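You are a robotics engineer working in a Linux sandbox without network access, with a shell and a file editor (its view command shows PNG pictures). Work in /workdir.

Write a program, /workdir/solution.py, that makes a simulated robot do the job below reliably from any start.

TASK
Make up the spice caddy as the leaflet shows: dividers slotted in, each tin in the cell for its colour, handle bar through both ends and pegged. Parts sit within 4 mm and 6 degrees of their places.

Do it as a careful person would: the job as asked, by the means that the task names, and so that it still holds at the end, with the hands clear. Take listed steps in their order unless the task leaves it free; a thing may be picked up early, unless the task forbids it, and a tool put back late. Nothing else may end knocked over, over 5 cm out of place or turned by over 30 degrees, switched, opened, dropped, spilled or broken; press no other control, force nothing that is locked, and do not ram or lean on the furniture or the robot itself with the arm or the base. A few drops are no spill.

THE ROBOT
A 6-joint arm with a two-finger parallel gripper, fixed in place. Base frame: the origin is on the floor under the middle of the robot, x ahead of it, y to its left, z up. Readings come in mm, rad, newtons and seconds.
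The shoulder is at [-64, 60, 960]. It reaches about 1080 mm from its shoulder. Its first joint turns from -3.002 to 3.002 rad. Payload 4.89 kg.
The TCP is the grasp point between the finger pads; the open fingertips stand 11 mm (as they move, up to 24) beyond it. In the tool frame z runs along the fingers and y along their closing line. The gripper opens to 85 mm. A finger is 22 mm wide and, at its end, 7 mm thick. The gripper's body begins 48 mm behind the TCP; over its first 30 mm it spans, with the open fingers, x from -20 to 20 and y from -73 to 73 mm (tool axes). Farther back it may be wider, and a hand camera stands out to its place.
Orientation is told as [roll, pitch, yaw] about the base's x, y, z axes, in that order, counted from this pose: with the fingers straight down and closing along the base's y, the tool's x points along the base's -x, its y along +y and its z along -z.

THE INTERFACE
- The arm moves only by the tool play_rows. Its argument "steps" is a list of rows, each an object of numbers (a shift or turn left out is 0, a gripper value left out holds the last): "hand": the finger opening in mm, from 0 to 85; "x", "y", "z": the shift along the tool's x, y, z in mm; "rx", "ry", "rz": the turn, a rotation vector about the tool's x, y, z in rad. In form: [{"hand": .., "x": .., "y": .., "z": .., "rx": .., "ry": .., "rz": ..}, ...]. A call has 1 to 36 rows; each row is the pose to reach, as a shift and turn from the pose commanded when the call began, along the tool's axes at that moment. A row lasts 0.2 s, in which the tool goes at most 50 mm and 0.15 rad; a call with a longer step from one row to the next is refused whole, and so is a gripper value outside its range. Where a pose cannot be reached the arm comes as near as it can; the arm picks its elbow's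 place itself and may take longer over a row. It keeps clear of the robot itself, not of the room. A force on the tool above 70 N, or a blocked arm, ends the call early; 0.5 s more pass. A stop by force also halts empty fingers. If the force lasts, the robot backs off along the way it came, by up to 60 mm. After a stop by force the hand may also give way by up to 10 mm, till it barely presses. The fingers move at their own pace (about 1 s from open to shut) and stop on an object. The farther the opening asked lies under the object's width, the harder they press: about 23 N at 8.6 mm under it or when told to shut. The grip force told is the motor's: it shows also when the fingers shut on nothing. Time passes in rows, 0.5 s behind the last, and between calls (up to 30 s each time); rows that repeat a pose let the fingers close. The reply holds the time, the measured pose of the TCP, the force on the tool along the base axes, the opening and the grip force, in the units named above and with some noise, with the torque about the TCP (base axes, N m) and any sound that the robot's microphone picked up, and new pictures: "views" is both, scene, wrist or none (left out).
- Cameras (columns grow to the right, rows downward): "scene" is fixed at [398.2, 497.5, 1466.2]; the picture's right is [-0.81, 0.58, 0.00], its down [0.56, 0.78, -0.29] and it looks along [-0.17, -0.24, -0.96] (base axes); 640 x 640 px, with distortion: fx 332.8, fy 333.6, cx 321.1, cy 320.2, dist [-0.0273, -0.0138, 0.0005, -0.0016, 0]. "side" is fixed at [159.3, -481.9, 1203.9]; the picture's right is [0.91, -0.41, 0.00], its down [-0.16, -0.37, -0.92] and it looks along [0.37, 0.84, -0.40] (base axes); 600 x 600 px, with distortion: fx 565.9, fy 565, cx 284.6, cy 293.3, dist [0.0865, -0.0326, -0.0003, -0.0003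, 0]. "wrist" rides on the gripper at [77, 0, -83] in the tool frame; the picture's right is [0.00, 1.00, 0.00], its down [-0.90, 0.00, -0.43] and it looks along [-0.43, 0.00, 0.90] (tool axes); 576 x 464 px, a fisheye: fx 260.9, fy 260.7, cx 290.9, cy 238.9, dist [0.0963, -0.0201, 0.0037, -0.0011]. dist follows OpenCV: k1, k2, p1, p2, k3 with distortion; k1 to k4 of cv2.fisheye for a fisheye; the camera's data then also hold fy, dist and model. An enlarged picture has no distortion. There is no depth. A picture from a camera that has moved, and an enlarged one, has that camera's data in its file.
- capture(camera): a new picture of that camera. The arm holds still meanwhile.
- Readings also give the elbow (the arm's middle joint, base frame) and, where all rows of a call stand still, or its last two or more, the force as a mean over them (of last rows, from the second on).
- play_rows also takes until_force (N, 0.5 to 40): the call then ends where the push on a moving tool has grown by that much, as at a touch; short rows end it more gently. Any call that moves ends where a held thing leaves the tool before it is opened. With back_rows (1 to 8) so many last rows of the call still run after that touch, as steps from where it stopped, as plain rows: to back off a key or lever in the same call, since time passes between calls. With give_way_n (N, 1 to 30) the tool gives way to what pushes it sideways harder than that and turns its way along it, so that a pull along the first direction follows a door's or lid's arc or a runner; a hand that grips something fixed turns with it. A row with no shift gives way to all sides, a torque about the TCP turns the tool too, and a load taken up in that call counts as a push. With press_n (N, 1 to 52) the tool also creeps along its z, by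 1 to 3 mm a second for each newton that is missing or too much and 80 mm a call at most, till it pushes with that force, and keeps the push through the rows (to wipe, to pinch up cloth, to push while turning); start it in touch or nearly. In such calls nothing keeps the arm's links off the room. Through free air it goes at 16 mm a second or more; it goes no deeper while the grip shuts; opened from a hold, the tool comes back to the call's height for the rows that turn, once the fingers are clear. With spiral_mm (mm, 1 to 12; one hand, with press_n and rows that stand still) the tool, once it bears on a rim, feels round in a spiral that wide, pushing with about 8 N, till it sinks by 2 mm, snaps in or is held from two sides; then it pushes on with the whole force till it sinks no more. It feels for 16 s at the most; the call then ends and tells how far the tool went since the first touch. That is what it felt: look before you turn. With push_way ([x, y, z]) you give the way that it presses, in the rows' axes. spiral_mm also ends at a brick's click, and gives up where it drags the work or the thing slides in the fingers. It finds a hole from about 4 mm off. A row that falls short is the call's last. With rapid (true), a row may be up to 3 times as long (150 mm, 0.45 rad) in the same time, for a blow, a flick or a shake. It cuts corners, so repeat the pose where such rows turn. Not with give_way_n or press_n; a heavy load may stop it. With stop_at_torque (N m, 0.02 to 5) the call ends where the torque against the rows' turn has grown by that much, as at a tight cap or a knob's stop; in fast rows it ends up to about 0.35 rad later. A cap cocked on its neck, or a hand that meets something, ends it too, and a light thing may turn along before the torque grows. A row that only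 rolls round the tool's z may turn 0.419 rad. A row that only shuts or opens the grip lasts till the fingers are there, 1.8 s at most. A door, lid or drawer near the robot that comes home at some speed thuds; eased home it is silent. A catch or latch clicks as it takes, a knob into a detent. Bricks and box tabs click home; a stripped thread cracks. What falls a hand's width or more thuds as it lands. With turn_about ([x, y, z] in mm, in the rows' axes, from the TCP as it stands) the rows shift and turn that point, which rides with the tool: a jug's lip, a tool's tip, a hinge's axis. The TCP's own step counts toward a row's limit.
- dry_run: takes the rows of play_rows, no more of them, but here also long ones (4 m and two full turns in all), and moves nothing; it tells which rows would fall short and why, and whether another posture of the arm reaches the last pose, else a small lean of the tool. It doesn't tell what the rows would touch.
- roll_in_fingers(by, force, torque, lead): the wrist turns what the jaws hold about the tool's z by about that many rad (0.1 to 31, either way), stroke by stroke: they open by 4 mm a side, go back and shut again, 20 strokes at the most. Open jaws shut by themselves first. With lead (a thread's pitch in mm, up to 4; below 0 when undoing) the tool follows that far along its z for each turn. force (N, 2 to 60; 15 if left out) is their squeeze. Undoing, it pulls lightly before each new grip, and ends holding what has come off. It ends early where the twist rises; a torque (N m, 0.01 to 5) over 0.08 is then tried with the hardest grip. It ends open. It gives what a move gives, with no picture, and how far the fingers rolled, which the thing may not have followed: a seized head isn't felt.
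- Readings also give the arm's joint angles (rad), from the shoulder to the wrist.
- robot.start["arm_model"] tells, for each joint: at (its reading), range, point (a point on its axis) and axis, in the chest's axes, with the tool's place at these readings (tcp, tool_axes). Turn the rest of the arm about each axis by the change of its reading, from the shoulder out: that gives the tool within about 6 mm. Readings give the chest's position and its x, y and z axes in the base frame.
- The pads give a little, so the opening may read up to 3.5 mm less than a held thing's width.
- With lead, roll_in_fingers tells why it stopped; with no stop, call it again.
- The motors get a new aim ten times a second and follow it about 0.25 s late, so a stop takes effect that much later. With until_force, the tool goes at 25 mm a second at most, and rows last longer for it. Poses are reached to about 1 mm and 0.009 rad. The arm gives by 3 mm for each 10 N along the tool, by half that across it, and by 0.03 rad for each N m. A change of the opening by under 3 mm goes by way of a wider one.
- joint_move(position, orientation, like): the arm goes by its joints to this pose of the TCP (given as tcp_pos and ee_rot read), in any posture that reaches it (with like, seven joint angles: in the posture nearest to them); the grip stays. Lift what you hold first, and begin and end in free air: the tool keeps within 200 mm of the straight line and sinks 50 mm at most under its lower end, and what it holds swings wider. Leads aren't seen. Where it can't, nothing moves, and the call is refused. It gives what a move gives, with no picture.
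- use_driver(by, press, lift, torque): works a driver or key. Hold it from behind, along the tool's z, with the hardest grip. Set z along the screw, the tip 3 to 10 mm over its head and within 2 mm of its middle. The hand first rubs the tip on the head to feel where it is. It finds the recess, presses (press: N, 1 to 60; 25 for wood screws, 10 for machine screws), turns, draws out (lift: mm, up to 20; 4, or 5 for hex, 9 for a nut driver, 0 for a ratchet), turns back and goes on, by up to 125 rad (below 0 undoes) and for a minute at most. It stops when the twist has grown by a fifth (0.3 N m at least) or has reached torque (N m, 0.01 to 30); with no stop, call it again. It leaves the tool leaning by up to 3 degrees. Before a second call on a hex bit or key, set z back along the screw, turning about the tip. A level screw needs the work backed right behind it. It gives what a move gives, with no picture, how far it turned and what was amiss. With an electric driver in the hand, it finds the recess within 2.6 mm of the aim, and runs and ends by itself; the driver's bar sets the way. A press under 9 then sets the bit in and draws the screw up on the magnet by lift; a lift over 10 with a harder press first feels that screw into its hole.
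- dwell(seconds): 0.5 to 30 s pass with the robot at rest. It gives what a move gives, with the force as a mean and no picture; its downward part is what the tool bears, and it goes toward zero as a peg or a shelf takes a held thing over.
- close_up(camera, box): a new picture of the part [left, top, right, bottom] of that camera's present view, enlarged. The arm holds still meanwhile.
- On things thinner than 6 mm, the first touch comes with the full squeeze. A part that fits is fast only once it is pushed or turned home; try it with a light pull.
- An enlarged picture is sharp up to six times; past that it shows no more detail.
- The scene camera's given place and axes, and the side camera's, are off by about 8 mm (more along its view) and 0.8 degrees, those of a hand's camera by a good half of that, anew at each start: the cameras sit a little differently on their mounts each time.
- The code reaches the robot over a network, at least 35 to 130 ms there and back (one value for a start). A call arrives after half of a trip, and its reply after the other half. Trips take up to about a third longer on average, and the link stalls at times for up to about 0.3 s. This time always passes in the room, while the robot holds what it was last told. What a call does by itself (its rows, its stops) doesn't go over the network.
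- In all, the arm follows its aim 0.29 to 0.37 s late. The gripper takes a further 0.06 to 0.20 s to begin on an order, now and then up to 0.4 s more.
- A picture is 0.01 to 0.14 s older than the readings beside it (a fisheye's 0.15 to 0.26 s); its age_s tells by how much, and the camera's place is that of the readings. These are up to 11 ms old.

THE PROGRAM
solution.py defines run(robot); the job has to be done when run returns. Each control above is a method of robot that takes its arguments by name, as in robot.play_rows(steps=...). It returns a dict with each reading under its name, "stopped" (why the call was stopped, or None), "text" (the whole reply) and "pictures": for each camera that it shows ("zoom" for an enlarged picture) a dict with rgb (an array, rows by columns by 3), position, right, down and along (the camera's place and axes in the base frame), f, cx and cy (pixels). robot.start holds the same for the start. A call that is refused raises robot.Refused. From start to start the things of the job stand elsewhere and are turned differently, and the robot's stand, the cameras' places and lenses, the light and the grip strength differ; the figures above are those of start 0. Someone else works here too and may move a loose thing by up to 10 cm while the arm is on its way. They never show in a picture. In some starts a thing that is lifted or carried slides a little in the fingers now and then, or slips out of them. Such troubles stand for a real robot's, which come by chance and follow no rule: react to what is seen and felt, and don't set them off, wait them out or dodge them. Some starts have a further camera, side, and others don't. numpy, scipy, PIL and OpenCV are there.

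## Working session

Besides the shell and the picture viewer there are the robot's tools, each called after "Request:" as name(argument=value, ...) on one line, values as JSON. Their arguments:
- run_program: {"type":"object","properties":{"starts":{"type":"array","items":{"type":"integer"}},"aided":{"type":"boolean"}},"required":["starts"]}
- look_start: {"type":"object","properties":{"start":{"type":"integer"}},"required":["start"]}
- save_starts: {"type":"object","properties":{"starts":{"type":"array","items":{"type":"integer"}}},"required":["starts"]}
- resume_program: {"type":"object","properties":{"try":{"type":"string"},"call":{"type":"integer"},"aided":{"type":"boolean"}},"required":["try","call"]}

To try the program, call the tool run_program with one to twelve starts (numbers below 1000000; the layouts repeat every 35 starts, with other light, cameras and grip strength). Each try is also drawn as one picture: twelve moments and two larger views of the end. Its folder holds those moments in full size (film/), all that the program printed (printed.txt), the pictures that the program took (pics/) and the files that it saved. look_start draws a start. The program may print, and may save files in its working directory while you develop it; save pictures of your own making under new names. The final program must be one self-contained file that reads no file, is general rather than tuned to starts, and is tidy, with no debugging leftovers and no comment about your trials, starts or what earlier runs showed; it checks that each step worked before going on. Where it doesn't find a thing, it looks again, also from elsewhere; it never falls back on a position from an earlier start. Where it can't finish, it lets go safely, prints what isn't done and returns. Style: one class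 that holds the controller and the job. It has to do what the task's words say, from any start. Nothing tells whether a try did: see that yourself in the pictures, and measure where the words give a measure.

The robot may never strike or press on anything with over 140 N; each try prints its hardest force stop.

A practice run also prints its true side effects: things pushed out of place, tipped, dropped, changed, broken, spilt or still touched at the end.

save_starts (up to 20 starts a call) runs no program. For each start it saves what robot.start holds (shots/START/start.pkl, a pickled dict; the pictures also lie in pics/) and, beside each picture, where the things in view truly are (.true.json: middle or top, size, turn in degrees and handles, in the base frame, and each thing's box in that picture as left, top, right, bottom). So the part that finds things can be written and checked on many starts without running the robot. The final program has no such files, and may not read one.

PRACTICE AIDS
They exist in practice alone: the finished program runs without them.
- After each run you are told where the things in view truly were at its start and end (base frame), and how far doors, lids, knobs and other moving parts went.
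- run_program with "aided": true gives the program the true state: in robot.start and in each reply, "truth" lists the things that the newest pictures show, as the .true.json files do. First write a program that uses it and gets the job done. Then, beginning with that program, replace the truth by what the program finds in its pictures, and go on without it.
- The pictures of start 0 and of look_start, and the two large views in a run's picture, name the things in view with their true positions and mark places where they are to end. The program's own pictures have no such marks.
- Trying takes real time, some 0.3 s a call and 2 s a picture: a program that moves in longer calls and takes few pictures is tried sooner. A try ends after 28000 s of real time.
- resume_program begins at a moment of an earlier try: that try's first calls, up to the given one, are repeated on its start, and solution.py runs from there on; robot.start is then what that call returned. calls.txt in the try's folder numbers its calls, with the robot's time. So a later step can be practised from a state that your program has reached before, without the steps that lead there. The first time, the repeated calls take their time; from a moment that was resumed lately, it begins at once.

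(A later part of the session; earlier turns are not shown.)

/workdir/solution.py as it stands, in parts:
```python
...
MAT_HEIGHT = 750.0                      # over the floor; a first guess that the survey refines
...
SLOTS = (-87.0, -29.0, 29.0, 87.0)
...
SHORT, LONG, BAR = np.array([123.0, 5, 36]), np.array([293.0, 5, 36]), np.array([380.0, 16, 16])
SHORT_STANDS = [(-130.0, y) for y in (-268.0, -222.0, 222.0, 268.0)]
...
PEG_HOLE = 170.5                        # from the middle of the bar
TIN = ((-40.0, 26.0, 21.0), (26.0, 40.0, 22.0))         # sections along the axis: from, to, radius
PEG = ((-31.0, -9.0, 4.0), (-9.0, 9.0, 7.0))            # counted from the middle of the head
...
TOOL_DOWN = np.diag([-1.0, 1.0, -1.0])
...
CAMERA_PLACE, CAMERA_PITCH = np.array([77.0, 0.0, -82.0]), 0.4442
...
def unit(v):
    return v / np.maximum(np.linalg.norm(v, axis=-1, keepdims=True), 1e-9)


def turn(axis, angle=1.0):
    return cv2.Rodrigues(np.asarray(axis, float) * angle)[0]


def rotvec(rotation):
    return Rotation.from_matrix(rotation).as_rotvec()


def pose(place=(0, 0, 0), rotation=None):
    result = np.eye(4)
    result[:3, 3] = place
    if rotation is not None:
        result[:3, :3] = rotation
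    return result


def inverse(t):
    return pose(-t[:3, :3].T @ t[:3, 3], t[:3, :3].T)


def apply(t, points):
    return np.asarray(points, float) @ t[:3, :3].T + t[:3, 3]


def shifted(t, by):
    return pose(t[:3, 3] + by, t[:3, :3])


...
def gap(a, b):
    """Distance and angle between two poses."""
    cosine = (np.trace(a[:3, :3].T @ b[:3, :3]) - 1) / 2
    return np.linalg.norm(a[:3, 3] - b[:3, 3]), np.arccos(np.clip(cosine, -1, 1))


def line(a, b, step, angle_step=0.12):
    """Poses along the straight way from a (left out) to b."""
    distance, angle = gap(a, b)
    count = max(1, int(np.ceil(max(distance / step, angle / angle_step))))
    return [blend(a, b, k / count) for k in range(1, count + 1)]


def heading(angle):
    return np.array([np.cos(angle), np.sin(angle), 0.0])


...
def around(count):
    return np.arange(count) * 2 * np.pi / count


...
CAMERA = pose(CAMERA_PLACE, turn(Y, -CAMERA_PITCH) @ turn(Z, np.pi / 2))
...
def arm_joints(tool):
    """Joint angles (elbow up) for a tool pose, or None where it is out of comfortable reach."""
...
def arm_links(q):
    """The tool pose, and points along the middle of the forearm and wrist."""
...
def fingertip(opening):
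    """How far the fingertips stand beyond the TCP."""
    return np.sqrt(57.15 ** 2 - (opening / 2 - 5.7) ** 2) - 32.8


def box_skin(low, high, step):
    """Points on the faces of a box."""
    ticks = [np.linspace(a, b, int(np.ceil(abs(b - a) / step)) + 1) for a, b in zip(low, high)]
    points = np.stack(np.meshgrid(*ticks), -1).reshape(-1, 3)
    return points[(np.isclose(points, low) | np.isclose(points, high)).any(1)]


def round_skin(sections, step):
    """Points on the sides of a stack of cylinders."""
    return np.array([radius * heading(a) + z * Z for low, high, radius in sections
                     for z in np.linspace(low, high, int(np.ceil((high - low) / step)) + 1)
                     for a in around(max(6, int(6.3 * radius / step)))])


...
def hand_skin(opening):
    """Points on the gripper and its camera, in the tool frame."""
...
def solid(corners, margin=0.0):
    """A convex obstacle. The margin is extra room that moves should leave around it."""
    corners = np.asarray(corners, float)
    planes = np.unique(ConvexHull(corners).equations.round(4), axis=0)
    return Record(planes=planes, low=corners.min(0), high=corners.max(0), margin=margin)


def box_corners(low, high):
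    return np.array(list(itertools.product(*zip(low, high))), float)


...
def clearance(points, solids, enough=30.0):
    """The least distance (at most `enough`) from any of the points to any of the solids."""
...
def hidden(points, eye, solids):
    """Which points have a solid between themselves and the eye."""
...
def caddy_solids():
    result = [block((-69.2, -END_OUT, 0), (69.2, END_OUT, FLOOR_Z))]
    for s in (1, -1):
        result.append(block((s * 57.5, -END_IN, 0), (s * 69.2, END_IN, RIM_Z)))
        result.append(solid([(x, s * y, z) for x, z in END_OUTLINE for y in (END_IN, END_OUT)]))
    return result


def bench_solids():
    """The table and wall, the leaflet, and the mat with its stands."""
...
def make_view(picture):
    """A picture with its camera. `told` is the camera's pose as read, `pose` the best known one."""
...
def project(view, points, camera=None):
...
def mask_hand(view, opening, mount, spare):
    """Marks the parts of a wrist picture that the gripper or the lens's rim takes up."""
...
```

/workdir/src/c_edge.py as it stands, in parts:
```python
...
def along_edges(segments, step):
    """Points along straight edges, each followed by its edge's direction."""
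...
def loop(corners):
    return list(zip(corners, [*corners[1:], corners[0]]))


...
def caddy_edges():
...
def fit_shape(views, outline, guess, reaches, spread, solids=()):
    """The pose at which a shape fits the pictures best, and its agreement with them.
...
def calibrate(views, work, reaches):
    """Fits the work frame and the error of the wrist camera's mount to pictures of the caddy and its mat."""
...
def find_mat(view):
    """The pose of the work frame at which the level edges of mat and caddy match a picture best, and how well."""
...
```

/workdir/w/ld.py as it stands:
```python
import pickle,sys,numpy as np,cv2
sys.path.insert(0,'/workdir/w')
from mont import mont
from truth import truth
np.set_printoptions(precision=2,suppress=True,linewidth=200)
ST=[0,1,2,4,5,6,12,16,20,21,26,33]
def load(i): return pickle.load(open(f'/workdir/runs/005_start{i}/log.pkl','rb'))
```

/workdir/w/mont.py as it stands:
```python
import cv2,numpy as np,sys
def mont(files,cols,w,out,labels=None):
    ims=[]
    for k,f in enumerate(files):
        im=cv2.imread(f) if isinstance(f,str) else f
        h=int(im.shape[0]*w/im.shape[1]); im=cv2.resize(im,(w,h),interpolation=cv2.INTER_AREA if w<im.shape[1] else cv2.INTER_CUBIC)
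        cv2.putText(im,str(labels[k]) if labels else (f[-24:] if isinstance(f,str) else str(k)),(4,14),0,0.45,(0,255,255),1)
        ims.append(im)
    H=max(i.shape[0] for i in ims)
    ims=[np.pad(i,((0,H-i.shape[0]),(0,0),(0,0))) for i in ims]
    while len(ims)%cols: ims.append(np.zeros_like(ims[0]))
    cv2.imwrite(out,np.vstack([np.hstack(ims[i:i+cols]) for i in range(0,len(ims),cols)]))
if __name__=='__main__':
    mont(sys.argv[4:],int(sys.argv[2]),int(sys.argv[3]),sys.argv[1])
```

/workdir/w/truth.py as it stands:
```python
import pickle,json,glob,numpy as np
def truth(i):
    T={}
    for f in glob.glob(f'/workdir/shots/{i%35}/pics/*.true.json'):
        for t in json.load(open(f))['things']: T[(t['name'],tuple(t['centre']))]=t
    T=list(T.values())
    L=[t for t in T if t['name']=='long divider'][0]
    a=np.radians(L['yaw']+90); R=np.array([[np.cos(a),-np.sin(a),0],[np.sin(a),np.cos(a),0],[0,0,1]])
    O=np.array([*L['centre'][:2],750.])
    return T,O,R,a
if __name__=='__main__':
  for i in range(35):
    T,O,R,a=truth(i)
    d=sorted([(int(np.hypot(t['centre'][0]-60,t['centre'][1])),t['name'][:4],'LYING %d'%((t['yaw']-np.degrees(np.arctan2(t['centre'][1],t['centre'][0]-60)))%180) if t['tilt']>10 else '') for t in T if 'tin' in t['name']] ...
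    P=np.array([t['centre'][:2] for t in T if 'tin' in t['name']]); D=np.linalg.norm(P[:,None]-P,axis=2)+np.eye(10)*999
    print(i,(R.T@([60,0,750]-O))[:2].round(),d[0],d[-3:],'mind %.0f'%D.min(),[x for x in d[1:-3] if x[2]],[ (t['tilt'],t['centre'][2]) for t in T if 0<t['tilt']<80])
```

View /workdir/w/m1.jpg

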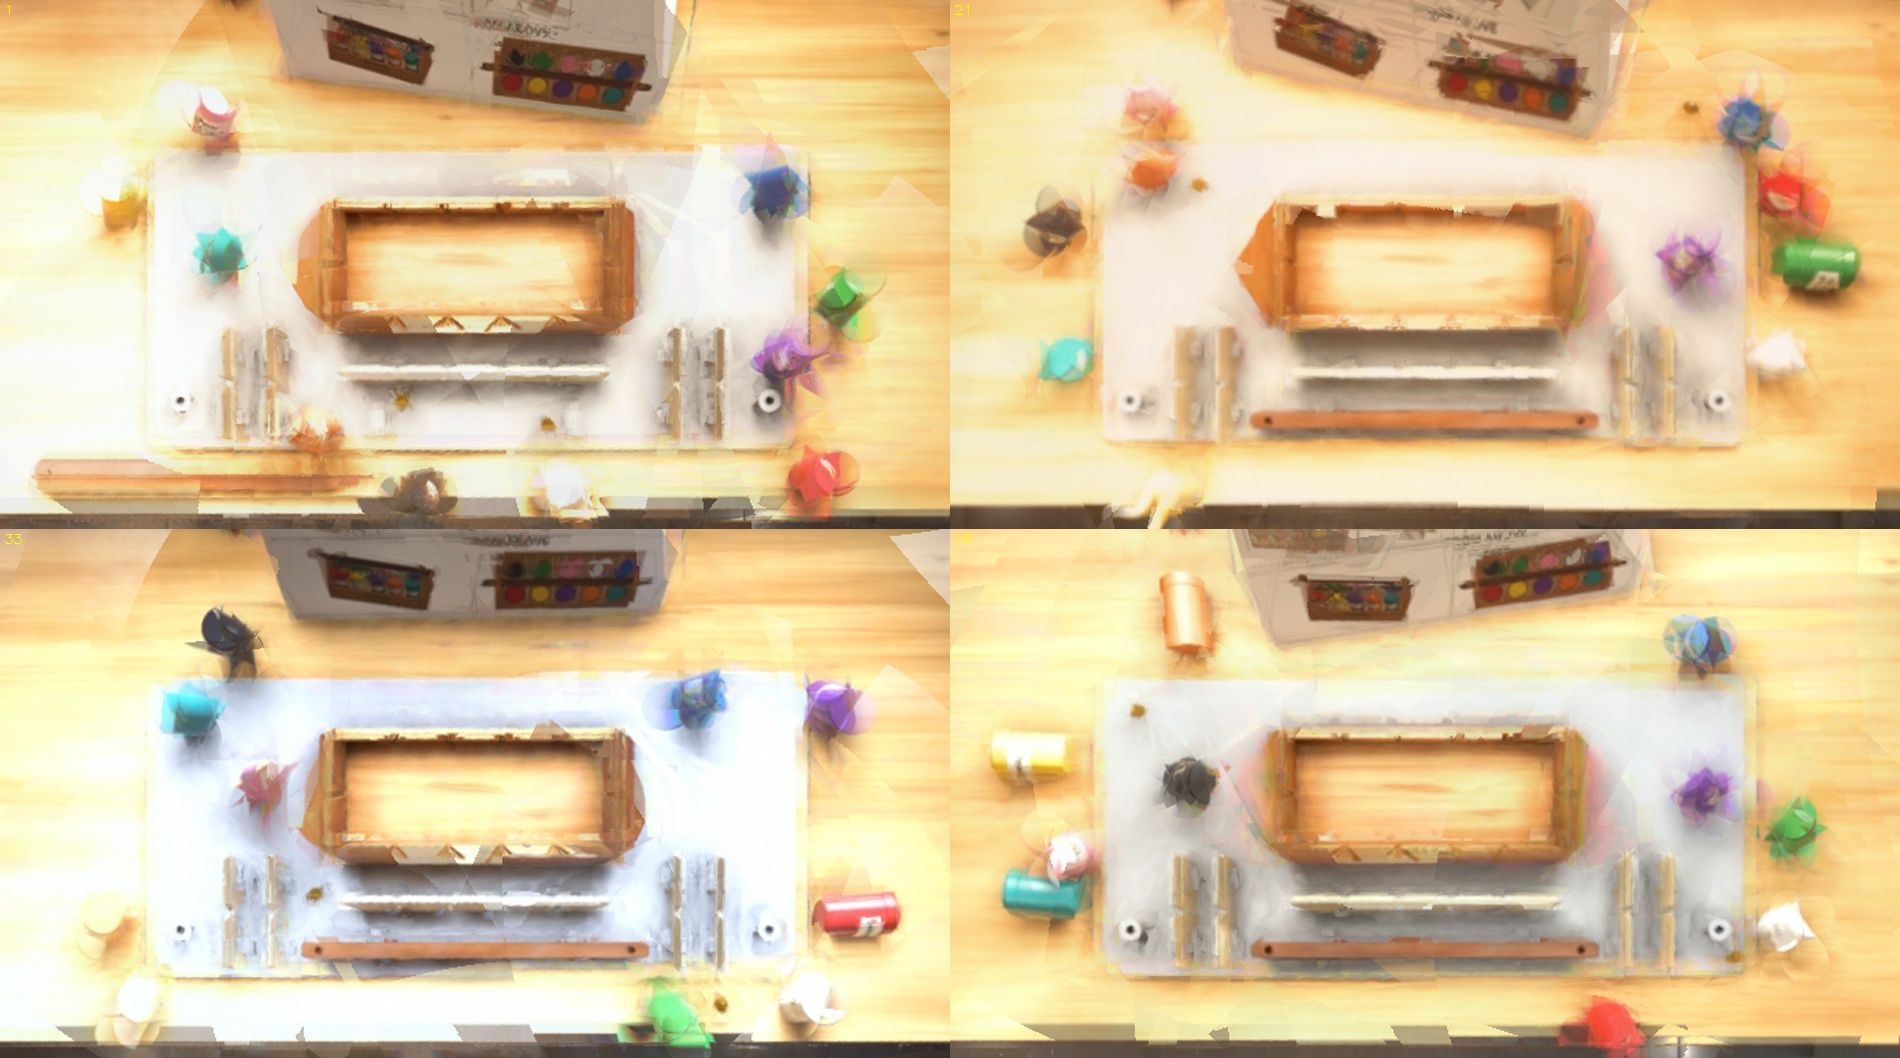

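```bash
cd /workdir/w && python3 -c "
from ld import *
ims=[]
for i in (1,21,33):
    d=load(i); L=d['log']; k=[j for j,l in enumerate(L) if l['name']=='caddy']
    ims+=[L[j]['pic']['rgb'][...,::-1].copy() for j in (k[0]-1,k[0],k[-1]-1,k[-1],k[-1]-4)]
mont(ims,5,380,'m1.jpg')
"
```

```text
(no output)
```

View /workdir/w/m1.jpg

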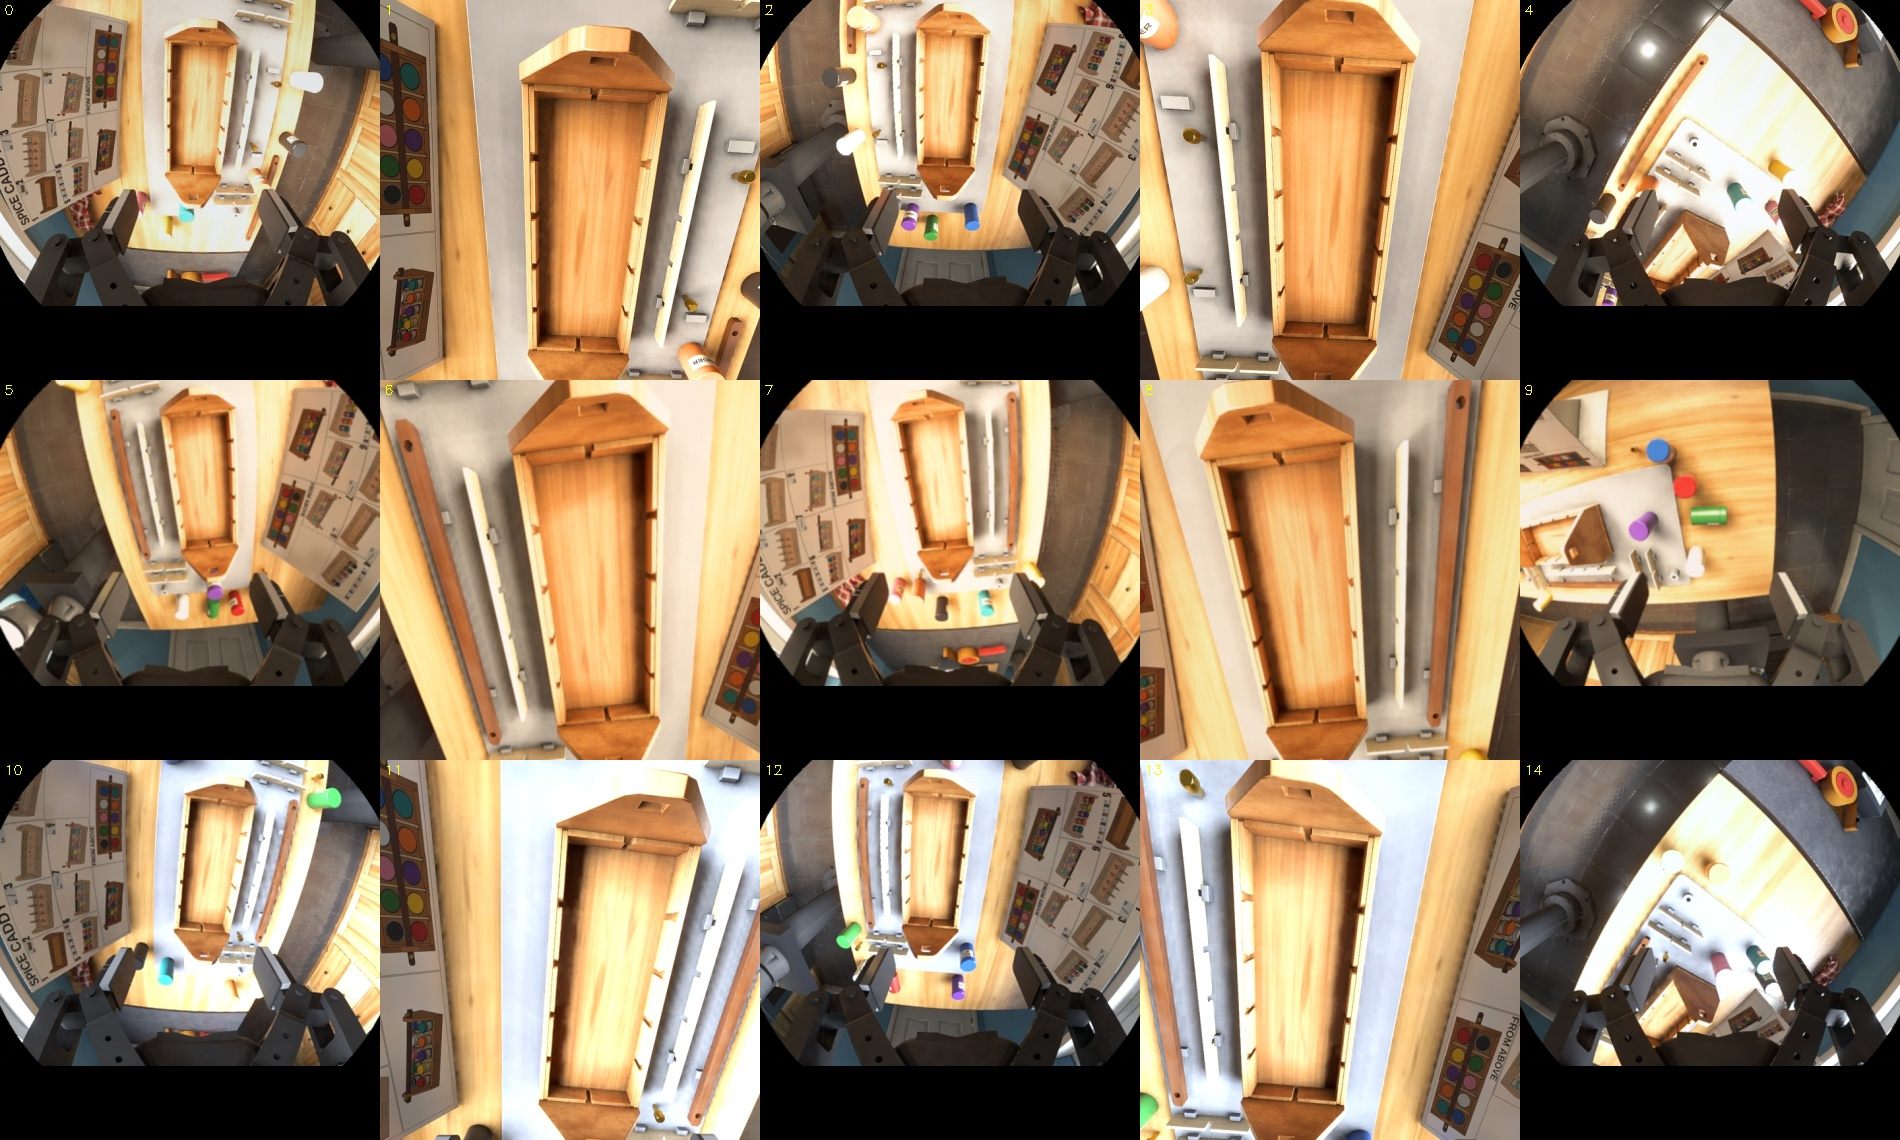

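```bash
cd /workdir && df -h . | tail -1; du -sh runs/005_start4; ls runs/005_start4 runs/005_start4/pics | head -24 | tr '\n' ' '; head -5 runs/005_start4/calls.txt | cut -c1-200; tail -1 runs/005_start4/calls.txt | cut -c1-200; cd w; python3 -c "
from ld import *
import glob
d=load(4); f=sorted(glob.glob('../runs/005_start4/pics/*zoom*.png')); print(f)
l=[l for l in d['log'] if l['name']=='caddy'][0]; print(abs(cv2.imread(f[0])[...,::-1].astype(int)-l['pic']['rgb']).max(), {k:v for k,v in l['pic'].items() if k!='rgb'})
L=pickle.load(open('../runs/004_start2/log.pkl','rb'))
print([ (o['force'],o['moment']) for n,p,R,o in L if 'force' in o][:8])
print(d['start']['arm_model'].keys() if isinstance(d['start']['arm_model'],dict) else 0, str(d['start']['arm_model'])[:400])
print(truth(4)[0][:2],[t for t in truth(4)[0] if t['tilt']>10][:1])
print({tuple(np.round(pickle.load(open(f'../shots/{i}/start.pkl','rb'))['tcp_pos'],-1)) for i in range(35)}.__len__(), np.array([pickle.load(open(f'../shots/{i}/start.pkl','rb'))['tcp_pos'] for i in range(35)]).T.round().tolist())
"
```

```text
/dev/vda        252G  2.1G   80G   3% /
30M	runs/005_start4
runs/005_start4: calls.txt film film.png log.pkl pics printed.txt solution.py  runs/005_start4/pics: 000_scene.json 000_scene.png 000_side.json 000_side.png 000_wrist.json 000_wrist.png 003_wrist.json 003_wrist.png 006_wrist.json 006_wrist.png 008_wrist.json 008_wrist.png 011_wrist.json 011_wrist.png 1 2.3 s play_rows
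2 4.8 s play_rows
3 4.9 s capture
4 9.6 s play_rows
5 9.7 s capture
33 51.6 s close_up
['../runs/005_start4/pics/014_zoom.png', '../runs/005_start4/pics/020_zoom.png', '../runs/005_start4/pics/024_zoom.png', '../runs/005_start4/pics/037_zoom.png', '../runs/005_start4/pics/040_zoom.png']
0 {'position': array([ 707.9,  260.8, 1162.7]), 'right': array([-1.,  0., -0.]), 'down': array([0.  , 0.88, 0.47]), 'along': array([ 0.  ,  0.47, -0.88]), 'f': 470.1, 'cx': 294.2, 'cy': 486.5, 'age_s': 0.228}
[]
dict_keys(['at', 'range', 'point', 'axis', 'slides', 'tcp', 'tool_axes']) {'at': [-0.15062, 0.0281, 0.0, 1.87344, 1.90154, 1.5708, -0.15045], 'range': [[-2.96706, 2.96706], [-1.65806, 1.95477], [0.0, 0.0], [0.03491, 2.86234], [-1.15192, 4.76475], [-2.96706, 2.96706], [-3.05433, 3.05433]], 'point': [[60.0, 0.0, 0.0], [80.7, 136.4, 0.0], [80.7, 136.4, 0.0], [72.8, 5.1, 424.8], [439.4, -50.5, 297.6], [458.5, 75.1, 297.6], [557.3, 60.1, 197.6]], 'axis': [[0.0, 0.0, 1.0], [0
[{'name': 'short divider', 'centre': [580.0, 552.0, 768.0], 'size': [123.0, 5.0, 36.0], 'yaw': 0.0, 'tilt': 0, 'foot_top_z': [750.0, 786.0], 'box': [250, 395, 305, 454]}, {'name': 'short divider', 'centre': [580.0, 598.0, 768.0], 'size': [123.0, 5.0, 36.0], 'yaw': 0.0, 'tilt': 0, 'foot_top_z': [750.0, 786.0], 'box': [227, 415, 285, 476]}] [{'name': 'black spice tin', 'centre': [451.0, 476.0, 761.0], 'size': [44.0, 44.0, 80.0], 'yaw': 87.0, 'tilt': 90, 'foot_top_z': [735.0, 787.0], 'box': [340, 416, 396, 473]}]
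35 [[121.0, 320.0, 517.0, 594.0, 557.0, 552.0, 332.0, 451.0, 464.0, 236.0, 183.0, 564.0, 522.0, 470.0, 556.0, 451.0, 522.0, 309.0, 439.0, 444.0, 549.0, 486.0, 203.0, 404.0, 536.0, 298.0, 328.0, 483.0, 238.0, 628.0, 447.0, 547.0, 321.0, 388.0, 212.0], [431.0, 488.0, 54.0, 87.0, 60.0, 98.0, 428.0, 354.0, -389.0, 481.0, 568.0, -282.0, 205.0, 218.0, 286.0, 345.0, 188.0, -500.0, 309.0, 423.0, -115.0, 274.0, 550.0, -430.0, 145.0, 322.0, 443.0, 264.0, 363.0, 111.0, -393.0, 27.0, 371.0, 504.0, 496.0], [1057.0, 1093.0, 1104.0, 1043.0, 1015.0, 1051.0, 1065.0, 1069.0, 1081.0, 1050.0, 1074.0, 1046.0, 1059.0, 1019.0, 1056.0, 1065.0, 1106.0, 1064.0, 1046.0, 1070.0, 1092.0, 1041.0, 1085.0, 1085.0, 1078.0, 1070.0, 1055.0, 1069.0, 1076.0, 1118.0, 1015.0, 1091.0, 1035.0, 1110.0, 1046.0]]
```

```bash
cd /workdir && cat > src/d_parts.py <<'E'
# ---------------------------------------------------------------- the parts

def flat_outline(corners, segments, step):
    """The visible edges of a convex body with flat faces, as a function of the eye's place."""
    edges, planes = along_edges(segments, step), solid(corners).planes
    on_face = abs(edges[:, :3] @ planes[:, :3].T + planes[:, 3]) < 0.1
    return lambda eye: edges[(on_face & (planes @ [*eye, 1] > 0)).any(1)]


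def round_outline(sections, step):
    """The visible edges of a stack of cylinders, as a function of the eye's place."""
    bodies = [solid(round_skin([section], step)) for section in sections]
    (bottom, _, thin), (neck, top, thick) = sections
    rims = np.array([np.r_[radius * heading(a) + z * Z, heading(a + np.pi / 2), facing]
                     for z, radius, facing in ((bottom, thin, -1), (neck, thick, 0), (top, thick, 1))
                     for a in around(int(6.3 * radius / step))])
    heights, radii = np.array([(z, radius) for low, high, radius in sections
                               for z in np.arange(low + step / 2, high, step)]).T

    def outline(eye):
        front = np.einsum('ij,ij->i', rims[:, :2], eye[:2] - rims[:, :2]) > 0
        rows = [rims[front | (rims[:, 6] * (eye[2] - rims[:, 2]) > 0), :6]]
        if np.hypot(*eye[:2]) > 1.5 * thick:
            for side in (1, -1):
                a = np.arctan2(eye[1], eye[0]) + side * np.arccos(radii / np.hypot(*eye[:2]))
                rows.append(np.column_stack([radii * np.cos(a), radii * np.sin(a), heights, np.tile(Z, (len(a), 1))]))
        rows = np.vstack(rows)
        return rows[~hidden(rows[:, :3], eye, bodies)]

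    return outline


def box_edges(size):
    return [(a, b) for a, b in itertools.combinations(box_corners(-size / 2, size / 2), 2) if (a != b).sum() == 1]


def hold(cost, point, bite, width, tilt=0.0):
    """A way to hold a part: `point` of it lies between the pads, `bite` mm above the fingertips."""
    tool = pose(point, turn(Y, tilt) @ TOOL_DOWN) @ pose((bite - fingertip(width)) * Z)
    return Record(cost=cost, tool=tool, width=width)


def divider_shape(size, notches, side):
    corners = box_corners(-size / 2, size / 2)
    segments = box_edges(size) + [((x + dx, y, 0), (x + dx, y, side * 18)) for x in notches for dx in (-3, 3)
                                  for y in (-2.5, 2.5)]
    holds = [hold(abs(x) / 15 + 4 * abs(tilt), (x, 0, 9), 10, 5, tilt)
             for x in (0, -18, 18, -34, 34) for tilt in (0, -0.3, 0.3, -0.55, 0.55) if x * tilt >= 0]
    return Record(outline=flat_outline(corners, segments, 3), bodies=[corners], skin=box_skin(-size / 2, size / 2, 12),
                  holds=holds, turns=around(2))


def bar_shape():
    main = BAR - [10, 0, 0]
    corners = np.vstack([box_corners(-main / 2, main / 2), box_corners((-190, -5, -5), (190, 5, 5))])
    segments = box_edges(main)
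    for s in (1, -1):
        segments += loop([(s * 190, y, z) for y, z in ((-5, -5), (5, -5), (5, 5), (-5, 5))])
        for z in (-8, 8):
            segments += loop([4.5 * heading(a) + [s * PEG_HOLE, 0, z] for a in around(16)])
    holds = [hold(abs(x - 24) / 10 + 5 * abs(tilt), (s * x, 0, 0), 5.5, 16, tilt)
             for x in (24, 45, 70) for s in (1, -1) for tilt in (0, -0.3, 0.3)]
    return Record(outline=flat_outline(corners, segments, 4), bodies=[corners], skin=box_skin(-BAR / 2, BAR / 2, 10),
                  holds=holds, turns=around(2))


def round_shape(sections, step, holds):
    return Record(outline=round_outline(sections, step), bodies=[round_skin([s], 2.5 * step) for s in sections],
                  skin=round_skin(sections, 4 * step), holds=holds, turns=around(36))


SHAPES = {
    'short divider': divider_shape(SHORT, [0], 1),
    'long divider': divider_shape(LONG, SLOTS, -1),
    'bar': bar_shape(),
    'tin': round_shape(TIN, 3, [hold(4 * abs(tilt), (0, 0, 28), 12, 44, tilt) for tilt in np.arange(-7, 8) * 0.15]),
    'peg': round_shape(PEG, 1.5, [hold(abs(x) / 4 + 5 * abs(tilt), (x, 0, 2), 8, 14, tilt)
                                  for x in (0, -4, 4) for tilt in np.arange(-4, 5) * 0.22]),
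}


def part_solids(part, margin=0.0):
    return [solid(apply(part.pose, corners), margin) for corners in part.shape.bodies]


E
cat > src/m_arm.py <<'E'
class Trouble(Exception):
    """A step did not go as it should."""


class CaddyMaker:
    """Controls the robot and does the job."""

    def __init__(self, robot):
        self.robot = robot
        self.lens = make_view(robot.start['pictures']['wrist'])
        self.base = pose(np.add(robot.start['chest position'], robot.start['arm_model']['point'][0]))
        self.work = pose()          # the work frame in the base frame
        self.mount = pose()         # the wrist camera's true pose in its told one
        self.trim = pose()          # the tool's pose by the camera's readings, in the one by its own
        self.fixed = []
        self.parts = []
        self.held = None
        self.in_hand = pose()       # the held part's pose in the tool frame
        self.reply = robot.start

    # ------------------------------------------------------------ readings and reach

    @property
    def reading(self):
        return pose(self.reply['tcp_pos'], Rotation.from_euler('xyz', self.reply['ee_rot']).as_matrix() @ TOOL_DOWN)

    @property
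    def tool(self):
        return inverse(self.work) @ self.reading @ self.trim

    @property
    def joints(self):
        return np.delete(self.reply['joint angles'], 2)

    @property
    def opening(self):
        return float(np.clip(self.reply['gripper_width'], 0, 85))

    @property
    def force(self):
        return self.work[:3, :3].T @ self.reply['force']

    def solve(self, tool):
        return arm_joints(inverse(self.base) @ self.work @ tool)

    def tool_at(self, joints):
        return inverse(self.work) @ self.base @ arm_links(joints)[0]

    def homeward(self, point):
        return unit((apply(inverse(self.work), self.base[:3, 3]) - point) * [1, 1, 0])

    def obstacles(self, *but):
        others = [part for part in self.parts if part.pose is not None and all(part is not p for p in (self.held, *but))]
        return self.fixed + [body for part in others for body in part_solids(part, 3 * (part.kind == 'peg'))]

    def room(self, joints, solids, opening, load=None):
        """The least distance of arm, hand and load from the solids."""
        origin = inverse(self.work) @ self.base
        tool, spine = arm_links(joints)
        skin = hand_skin(round(opening)) if load is None else np.vstack([hand_skin(round(opening)), load])
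        return min(clearance(apply(origin @ tool, skin), solids), clearance(apply(origin, spine), solids, 100) - 70)

    # ------------------------------------------------------------ moving

    def play(self, poses, hand=None, **options):
        """Moves through the poses, one per row; tells whether the move ran to its end."""
        aim = self.tool
        for first in range(0, len(poses), 36):
            steps = [inverse(aim) @ target for target in poses[first:first + 36]]
            rows = [dict(zip(('x', 'y', 'z', 'rx', 'ry', 'rz'), map(float, [*step[:3, 3], *rotvec(step[:3, :3])])))
                    for step in steps]
            if hand is not None:
                rows = [dict(row, hand=float(hand)) for row in rows]
            self.reply = self.robot.play_rows(steps=rows, **options)
            if self.reply['stopped']:
                return False
            aim = aim @ steps[-1]
        return True

    def grip(self, opening):
        self.reply = self.robot.play_rows(steps=[{'hand': float(np.clip(opening, 0, 85))}] * 2)

    def feel(self, target, force, step=5.0):
        """Moves straight to a pose unless something pushes back on the way; tells whether it arrived."""
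        return self.play(line(self.tool, target, step, 0.03), until_force=force)

    def raised(self, tool, height):
        """Joint angles for the pose at that height, drawn toward the robot as far as its reach demands."""
        for pull in range(0, 500, 20):
            joints = self.solve(shifted(tool, max(height - tool[2, 3], 0) * Z + pull * self.homeward(tool[:3, 3])))
            if joints is not None:
                return joints
        return None

    def rows_through(self, corners):
        """Joint angles, one set per row, for a smooth move that rounds the given corners."""
        path = np.array(corners)
        for _ in range(4):
            cuts = np.stack([0.75 * path[:-1] + 0.25 * path[1:], 0.25 * path[:-1] + 0.75 * path[1:]], 1)
            path = np.vstack([path[0], cuts.reshape(-1, 6), path[-1]])
        poses = [arm_links(joints)[0] for joints in path]
        rows = np.cumsum([0] + [max(np.divide(gap(a, b), (42, 0.12))) + 1e-6 for a, b in zip(poses, poses[1:])])
        ramp = np.arange(int(rows[-1]) + 4) + 0.5
        speeds = np.minimum(np.minimum(ramp, ramp[::-1]) / 3, 1)
        stations = np.cumsum(speeds) / speeds.sum() * rows[-1]
        return np.column_stack([np.interp(stations, rows, column) for column in path.T])

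    def travel(self, target, hand=None):
        """Moves to a pose by a way that keeps clear of everything known."""
        start, goal = self.joints, self.solve(target)
        if goal is None:
            raise Trouble('a pose is out of reach')
        solids, opening = self.obstacles(), max(self.opening, hand or 0)
        load = apply(self.in_hand, self.held.shape.skin) if self.held else None
        ends = [(self.tool_at(joints), self.room(joints, solids, opening, load)) for joints in (start, goal)]

        def clear(joints):
            tool = self.tool_at(joints)
            needed = min(22, *(room - 2 + gap(tool, end)[0] / 10 for end, room in ends))
            return self.room(joints, solids, opening, load) >= needed

        top = max(self.tool[2, 3], target[2, 3])
        for repeats, rise in [(0, 0), *itertools.product((1, 2), (30, 90, 160, 240))]:
            vias = [self.raised(end, min(top + rise, max(top, 400))) for end, _ in ends for _ in range(repeats)]
            if all(via is not None for via in vias):
                rows = self.rows_through([start, *vias, goal])
                if all(map(clear, rows)) and all(map(clear, (rows[1:] + rows[:-1]) / 2)):
                    if not self.play([self.tool_at(joints) for joints in rows] + [target] * 2, hand):
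                        raise Trouble(f"a move was stopped: {self.reply['stopped']}")
                    return
        raise Trouble('no clear way was found')

    # ------------------------------------------------------------ looking

    def picture(self, points=None):
        """A wrist picture; given points, a close-up that takes them in."""
        if points is None:
            picture = self.robot.capture(camera='wrist')['pictures']['wrist']
        else:
            size = np.array(self.lens.rgb.shape[1::-1])
            pixels = np.clip(project(self.lens, points, self.tool @ CAMERA @ self.mount), 0, size)
            half = np.clip(np.ptp(pixels, axis=0).max() / 2, 48, 180)
            middle = np.clip((pixels.min(0) + pixels.max(0)) / 2, half, size - half)
            box = [int(value) for value in (*(middle - half), *(middle + half))]
            picture = self.robot.close_up(camera='wrist', box=box)['pictures']['zoom']
        view = make_view(picture)
        view.pose = inverse(self.work) @ view.told @ self.mount
        self.trim = inverse(self.reading) @ view.told @ inverse(CAMERA)
        mask_hand(view, self.opening, self.mount, 2.5)
        return view

    def look(self, target, radius, earlier=(), distance=250, rather=Z):
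        """Takes a close-up of a place, from a direction unlike those of the earlier views."""
        solids = self.obstacles()
        blinds = [body for body in solids if clearance(target[None], [body]) > 12]
        spots = target + np.array([0.5 * min(radius, 40) * heading(a) for a in around(6)])
        load = apply(self.in_hand, self.held.shape.skin) if self.held else None
        options = []
        for tilt, bearing in [(0, 0), *itertools.product((0.25, 0.5, 0.75, 1.0), around(12))]:
            lean = turn(heading(bearing), tilt)
            eye = target + distance * lean[:, 2]
            cost = 4 * np.linalg.norm(lean[:, 2] - rather) ** 2 + 6 * hidden(spots, eye, blinds).mean()
            cost += sum(3 * np.exp(-(np.linalg.norm(unit(view.pose[:3, 3] - target) - lean[:, 2]) / 0.4) ** 2)
                        for view in earlier)
            for yaw in around(8):
                rotation = lean @ turn(Z, yaw) @ turn(Y, CAMERA_PITCH - 0.25) @ TOOL_DOWN
                joints = self.solve(pose(eye - rotation @ CAMERA_PLACE, rotation))
                if joints is not None and joints[2] > 0.3:
                    options.append((cost + 0.3 * abs(joints - self.joints).max() + 0.1 * abs(joints[5]), joints))
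        for _, joints in sorted(options, key=lambda option: option[0]):
            if self.room(joints, solids, self.opening, load) >= 25 and self.tool_at(joints)[2, 3] > 125:
                self.travel(self.tool_at(joints))
                return self.picture(target + radius * np.vstack([np.eye(3), -np.eye(3)]) @ self.tool[:3, :3].T)
        raise Trouble('a place cannot be looked at')

    def find_caddy(self):
        """Sets the work frame from a wrist picture taken high over the table."""
        guess = find_mat(make_view(self.robot.start['pictures']['scene']))[0]
        bearing = np.arctan2(*(guess[1::-1, 3] - self.base[1::-1, 3]))
        self.play(line(self.tool, shifted(self.tool, (MAT_HEIGHT + 400 - self.tool[2, 3]) * Z), 40))
        for angle in (bearing, bearing + 0.2, 0.0, 0.5, -0.5):
            place = self.base[:3, 3] * [1, 1, 0] + 520 * heading(angle) + (MAT_HEIGHT + 460) * Z
            self.travel(pose(place, turn(Z, angle / 2) @ turn(Y, -0.15) @ TOOL_DOWN), 85)
            view = self.picture()
            work, _, fit = calibrate([view], find_mat(view)[0], (12, 8, 5, 3))
            if fit > 0.4:
                self.work, self.fixed = work, bench_solids() + caddy_solids()
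                return view
        raise Trouble('the caddy was not found')

    def survey(self):
        """Close-ups that show each part of the table from several sides."""
        views = []
        for x, y in ((-130, -370), (90, -370), (30, -110), (-130, -125), (-130, 125), (30, 110), (90, 370), (-130, 370)):
            here = []
            for _ in range(3):
                here.append(self.look(np.array([x, y, 30.0]), 175, here, 400))
            views += here
        return views

E
cat > w/dev.py <<'E'

import pickle as _pk, time as _tm, traceback as _tb
np.set_printoptions(precision=1,suppress=True,linewidth=200)
def six(t): return np.r_[t[:3,3],rotvec(t[:3,:3])*1000]
_LOG=[]; _F=[None]
def note(*a):
    print(f'[{len(_LOG)}]',*a,file=_F[0],flush=True)
class Logged:
    def __init__(s,robot): s.r=robot; s.start=robot.start; s.Refused=robot.Refused
    def __getattr__(s,name):
        def call(**kw):
            o=getattr(s.r,name)(**kw)
            _LOG.append((name,kw,dict(o,pictures={k:{a:b for a,b in c.items() if a!='rgb'} for k,c in (o.get('pictures') or {}).items()})))
            return o
        return call
_run=run
def run(robot):
    _F[0]=open('notes.txt','w'); t=_tm.time()
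    try: _run(Logged(robot))
    except Exception: print(_tb.format_exc()[-900:])
    finally: _pk.dump(dict(start=robot.start,log=_LOG),open('log.pkl','wb'))
    print('calls',len(_LOG),'real',round(_tm.time()-t),'cpu',round(_tm.process_time()))
E
cat > w/x1.py <<'E'
def run(robot):
    j=CaddyMaker(robot); v=j.find_caddy(); V=j.survey()
    j.work,j.mount,a=calibrate([v]+V,j.work,(14,10,7,5,3,2,1.5,1,1)); print(six(j.mount),round(a,2))
    _pk.dump((j.work,j.mount),open('calib.pkl','wb'))
    if abs(j.work[0,3]-660)>25: return
    def st(n): note(n,six(j.tool@pose(rotation=TOOL_DOWN)),'F',j.force,j.reply['moment'],'w',j.reply['gripper_width'],j.reply['grip_force'],j.reply['stopped'],j.reply['time'])
    sh=SHAPES['short divider']
    j.parts=[Record(kind='short divider',shape=sh,pose=pose([x,y,18])) for x,y in SHORT_STANDS]+[Record(kind='l',shape=SHAPES['long divider'],pose=pose([-120,0,18],turn(Z,np.pi/2)))]
    for p,y,h in ((j.parts[1],-29,hold(0,(0,0,9),10,5)),(j.parts[0],-87,hold(0,(-34,0,9),10,5,-.55))):
        g=p.pose@h.tool; j.travel(g@pose(-70*Z),18); st('hover')
        v=j.picture(apply(p.pose,sh.bodies[0]*1.2)); q,a=fit_shape([v],sh.outline,p.pose,(3,2,1,1),np.r_[5,5,.3,.01,.002,.05]); note('fit',six(inverse(p.pose)@q),a); p.pose=q
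        g=p.pose@h.tool; j.feel(g,5); st('down'); j.grip(0); st('grip'); j.held=p; j.in_hand=inverse(j.tool)@p.pose
        def inhand():
            v=j.picture(apply(j.tool@j.in_hand,sh.bodies[0]*1.2)); q,a=fit_shape([v],sh.outline,j.tool@j.in_hand,(3,2,1,1),np.r_[3,1,2,.005,.03,.01]); note('inhand',six(inverse(j.tool@j.in_hand)@q),a)
        inhand()
        j.play(line(j.tool,shifted(j.tool,50*Z),10)); st('lift')
        goal=pose([0,y,36]); j.travel(shifted(goal,55*Z)@inverse(j.in_hand)); st('over'); inhand()
        t=goal@inverse(j.in_hand); note('room',j.room(j.solve(t),j.obstacles(),14),six(t)[:3])
        j.feel(shifted(t,-3*Z),6); st('in'); note(j.reply['text']); j.reply=robot.dwell(seconds=.5); st('dwell')
        j.feel(shifted(t,-8*Z),12); st('in2'); j.grip(15); st('open'); j.held=None; p.pose=goal
        j.play(line(j.tool,j.tool@pose(-70*Z),20)+[j.tool@pose(-70*Z)]*2); st('up')
        v=j.picture(apply(p.pose,sh.bodies[0]*1.2)); q,a=fit_shape([v],sh.outline,p.pose,(3,2,1,1),np.r_[2,2,3,.01,.02,.02],j.fixed); note('fit',six(inverse(p.pose)@q),a)
    t=pose([20,40,62],TOOL_DOWN); j.travel(shifted(t,70*Z),0); j.feel(t,5); st('in caddy')
    for k in range(3): j.feel(shifted(j.tool,(30 if k==0 else 4)*X),8,1.5); st('push')
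    j.play(line(j.tool,t,10)); j.play(line(j.tool,shifted(t,90*Z),20))
    v=j.look(np.array([0,0,50.]),190,distance=400); O=along_edges(caddy_edges(),4)
    q,a=fit_shape([v],lambda e:O,pose(),(10,6,4,2,1,1),np.r_[10,10,.3,0,0,.1],caddy_solids()); note('caddy',six(q),a)
E
cat src/[a-m]_*.py w/x1.py w/dev.py > solution.py; python3 -c "import solution"
```

```text
(no output)
```

Request:
run_program(starts=[2])

```text
start 2: the program ran to its end; ended at 126 s after 65 calls; force stops 0; side effects: none; picture: runs/006_start2/film.png
truly, at the start (base frame, mm): short divider middle [530.0, 552.0, 768.0], turned 0.0 degrees; short divider middle [530.0, 598.0, 768.0], turned 0.0 degrees; short divider middle [530.0, 108.0, 768.0], turned 0.0 degrees; short divider middle [530.0, 62.0, 768.0], turned 0.0 degrees; long divider middle [540.0, 330.0, 768.0], turned -90.0 degrees; black spice tin middle [615.0, 662.0, 790.0], turned -107.0 degrees; green spice tin middle [824.0, 9.0, 780.0], turned -150.0 degrees; pink spice tin middle [753.0, 679.0, 790.0], turned 88.0 degrees; white spice tin middle [726.0, -53.0, 780.0], turned 140.0 degrees; blue spice tin middle [840.0, 51.0, 761.0], turned 71.0 degrees; red spice tin middle [578.0, -23.0, 790.0], turned 11.0 degrees; yellow spice tin middle [407.0, 489.0, 780.0], turned -55.0 degrees; purple spice tin middle [644.0, -74.0, 780.0], turned 17.0 degrees; orange spice tin middle [482.0, 739.0, 780.0], turned -165.0 degrees; teal spice tin middle [835.0, 583.0, 780.0], turned -16.0 degrees; handle bar middle [488.0, 330.0, 768.0], turned -90.0 degrees
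truly, at the end (base frame, mm): short divider middle [530.0, 552.0, 768.0], turned 0.0 degrees; short divider middle [530.0, 598.0, 768.0], turned 0.0 degrees; short divider middle [660.0, 301.0, 786.0], turned 0.0 degrees; short divider middle [530.0, 62.0, 768.0], turned 0.0 degrees; long divider middle [540.0, 330.0, 768.0], turned -90.0 degrees; black spice tin middle [615.0, 662.0, 790.0], turned -107.0 degrees; green spice tin middle [824.0, 9.0, 780.0], turned -150.0 degrees; pink spice tin middle [753.0, 679.0, 790.0], turned 88.0 degrees; white spice tin middle [726.0, -53.0, 780.0], turned 140.0 degrees; blue spice tin middle [840.0, 51.0, 761.0], turned 71.0 degrees; red spice tin middle [578.0, -23.0, 790.0], turned 11.0 degrees; yellow spice tin middle [407.0, 489.0, 780.0], turned -55.0 degrees; purple spice tin middle [644.0, -74.0, 780.0], turned 17.0 degrees; orange spice tin middle [482.0, 739.0, 780.0], turned -165.0 degrees; teal spice tin middle [835.0, 583.0, 780.0], turned -16.0 degrees; handle bar middle [488.0, 330.0, 768.0], turned -90.0 degrees
[  1.    0.  -11.    2.6  -2.5  10.1] 0.87
Traceback (most recent call last):
  File "solution.py", line 833, in run
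    try: _run(Logged(robot))
         ~~~~^^^^^^^^^^^^^^^
  File "solution.py", line 797, in run
    g=p.pose@h.tool; j.travel(g@pose(-70*Z),18); st('hover')
                     ~~~~~~~~^^^^^^^^^^^^^^^^^^
  File "solution.py", line 699, in travel
    raise Trouble('a pose is out of reach')
<run_path>.Trouble: a pose is out of reach

calls 65 real 89 cpu 6
```

```bash
cd /workdir && cat runs/006_start2/notes.txt; python3 w/mont.py w/m1.jpg 7 280 runs/006_start2/pics/*zoom.png
```

```text
[52] hover [-132.8 -222.5  111.1    2.3    0.3   -2.2] F [0.1 0.4 0.3] [-0.01, 0.0, 0.02] w 17.9 0.0 None 104.6
[53] fit [ 0.5 -0.1 -0.   0.9  0.1 -0.3] 0.9333333333333333
[54] down [-129.1 -222.4   41.     4.1    0.3   -2.4] F [-0.1  0.4 -0.2] [-0.02, 0.0, 0.01] w 17.9 0.1 None 108.6
[55] grip [-129.  -222.3   40.9   -3.9    4.3   -2.4] F [-0.3  0.5 -0.5] [0.01, -0.01, 0.01] w 5.0 38.2 None 110.3
[56] inhand [ 0.2  0.1  0.2 -0.3 -4.6 -0.9] 0.8666666666666667
[57] lift [-130.  -221.6   91.6   -3.7    4.3   -2.5] F [-0.6 -0.3 -0.7] [-0.01, 0.01, 0.0] w 5.0 38.9 None 112.2
[58] over [ -0.1 -29.  115.   -3.7   4.3  -2.5] F [ 0.4 -0.1 -0.4] [-0.02, 0.0, 0.03] w 5.0 38.2 None 116.7
[59] inhand [ 0.3  0.1 -0.2 -1.3 -0.7 -1.2] 0.8666666666666667
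[59] room 16.447650140955588 [  0.5 -29.3  58.9]
[60] in [  1.2 -29.   58.6  -2.3   4.2  -2.7] F [ 0.5 -0.8  0.8] [-0.05, 0.01, 0.02] w 5.0 38.6 stopped in row 12: the force on the tool changed by as much as was asked; the commanded pose now lies on the row's line, as far along as the tool got 120.2
[60] time: 120.2
tcp_pos: [660.6, 301.4, 807.7]
ee_rot: [-0.003, 0.004, -0.002]
force: [0.5, -0.8, 0.8]
moment: [-0.05, 0.01, 0.02]
gripper_width: 5.0
grip_force: 38.6
joint angles: [0.265, 0.648, 0.0, 1.609, 2.253, 1.574, 0.267]
elbow: [305.5, 73.4, 1298.6]
joints allow a turn about the tool's z of: [2.793, -3.316]
chest position: [-0.1, -0.2, 960.0]
chest axes: [[1.0, 0.0, 0.0], [0.0, 1.0, 0.0], [0.0, 0.0, 1.0]]
stopped in row 12: the force on the tool changed by as much as was asked; the commanded pose now lies on the row's line, as far along as the tool got
[61] dwell [  1.2 -29.   58.6  -4.3   4.2  -2.7] F [-0.6  1.5 -0.4] [0.0, 0.0, 0.01] w 5.0 38.3 None 121.3
[62] in2 [  1.2 -29.   58.6  -4.3   4.2  -2.7] F [-0.7  0.   0.4] [0.01, 0.05, -0.01] w 5.0 38.0 stopped in row 2: the force on the tool changed by as much as was asked; the commanded pose now lies on the row's line, as far along as the tool got 122.6
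[63] open [  1.2 -29.   58.6  -4.3   4.2  -2.7] F [0.4 0.6 0.7] [-0.02, 0.02, 0.03] w 14.6 0.1 None 124.0
[64] up [  1.6 -28.4 128.1  -4.3   4.2  -2.7] F [ 0.   0.4 -0.3] [0.01, -0.03, 0.01] w 14.6 0.0 None 125.9
[65] fit [ 0.2 -0.1  0.2  0.1 -0.7 -4. ] 0.9148936170212766
```

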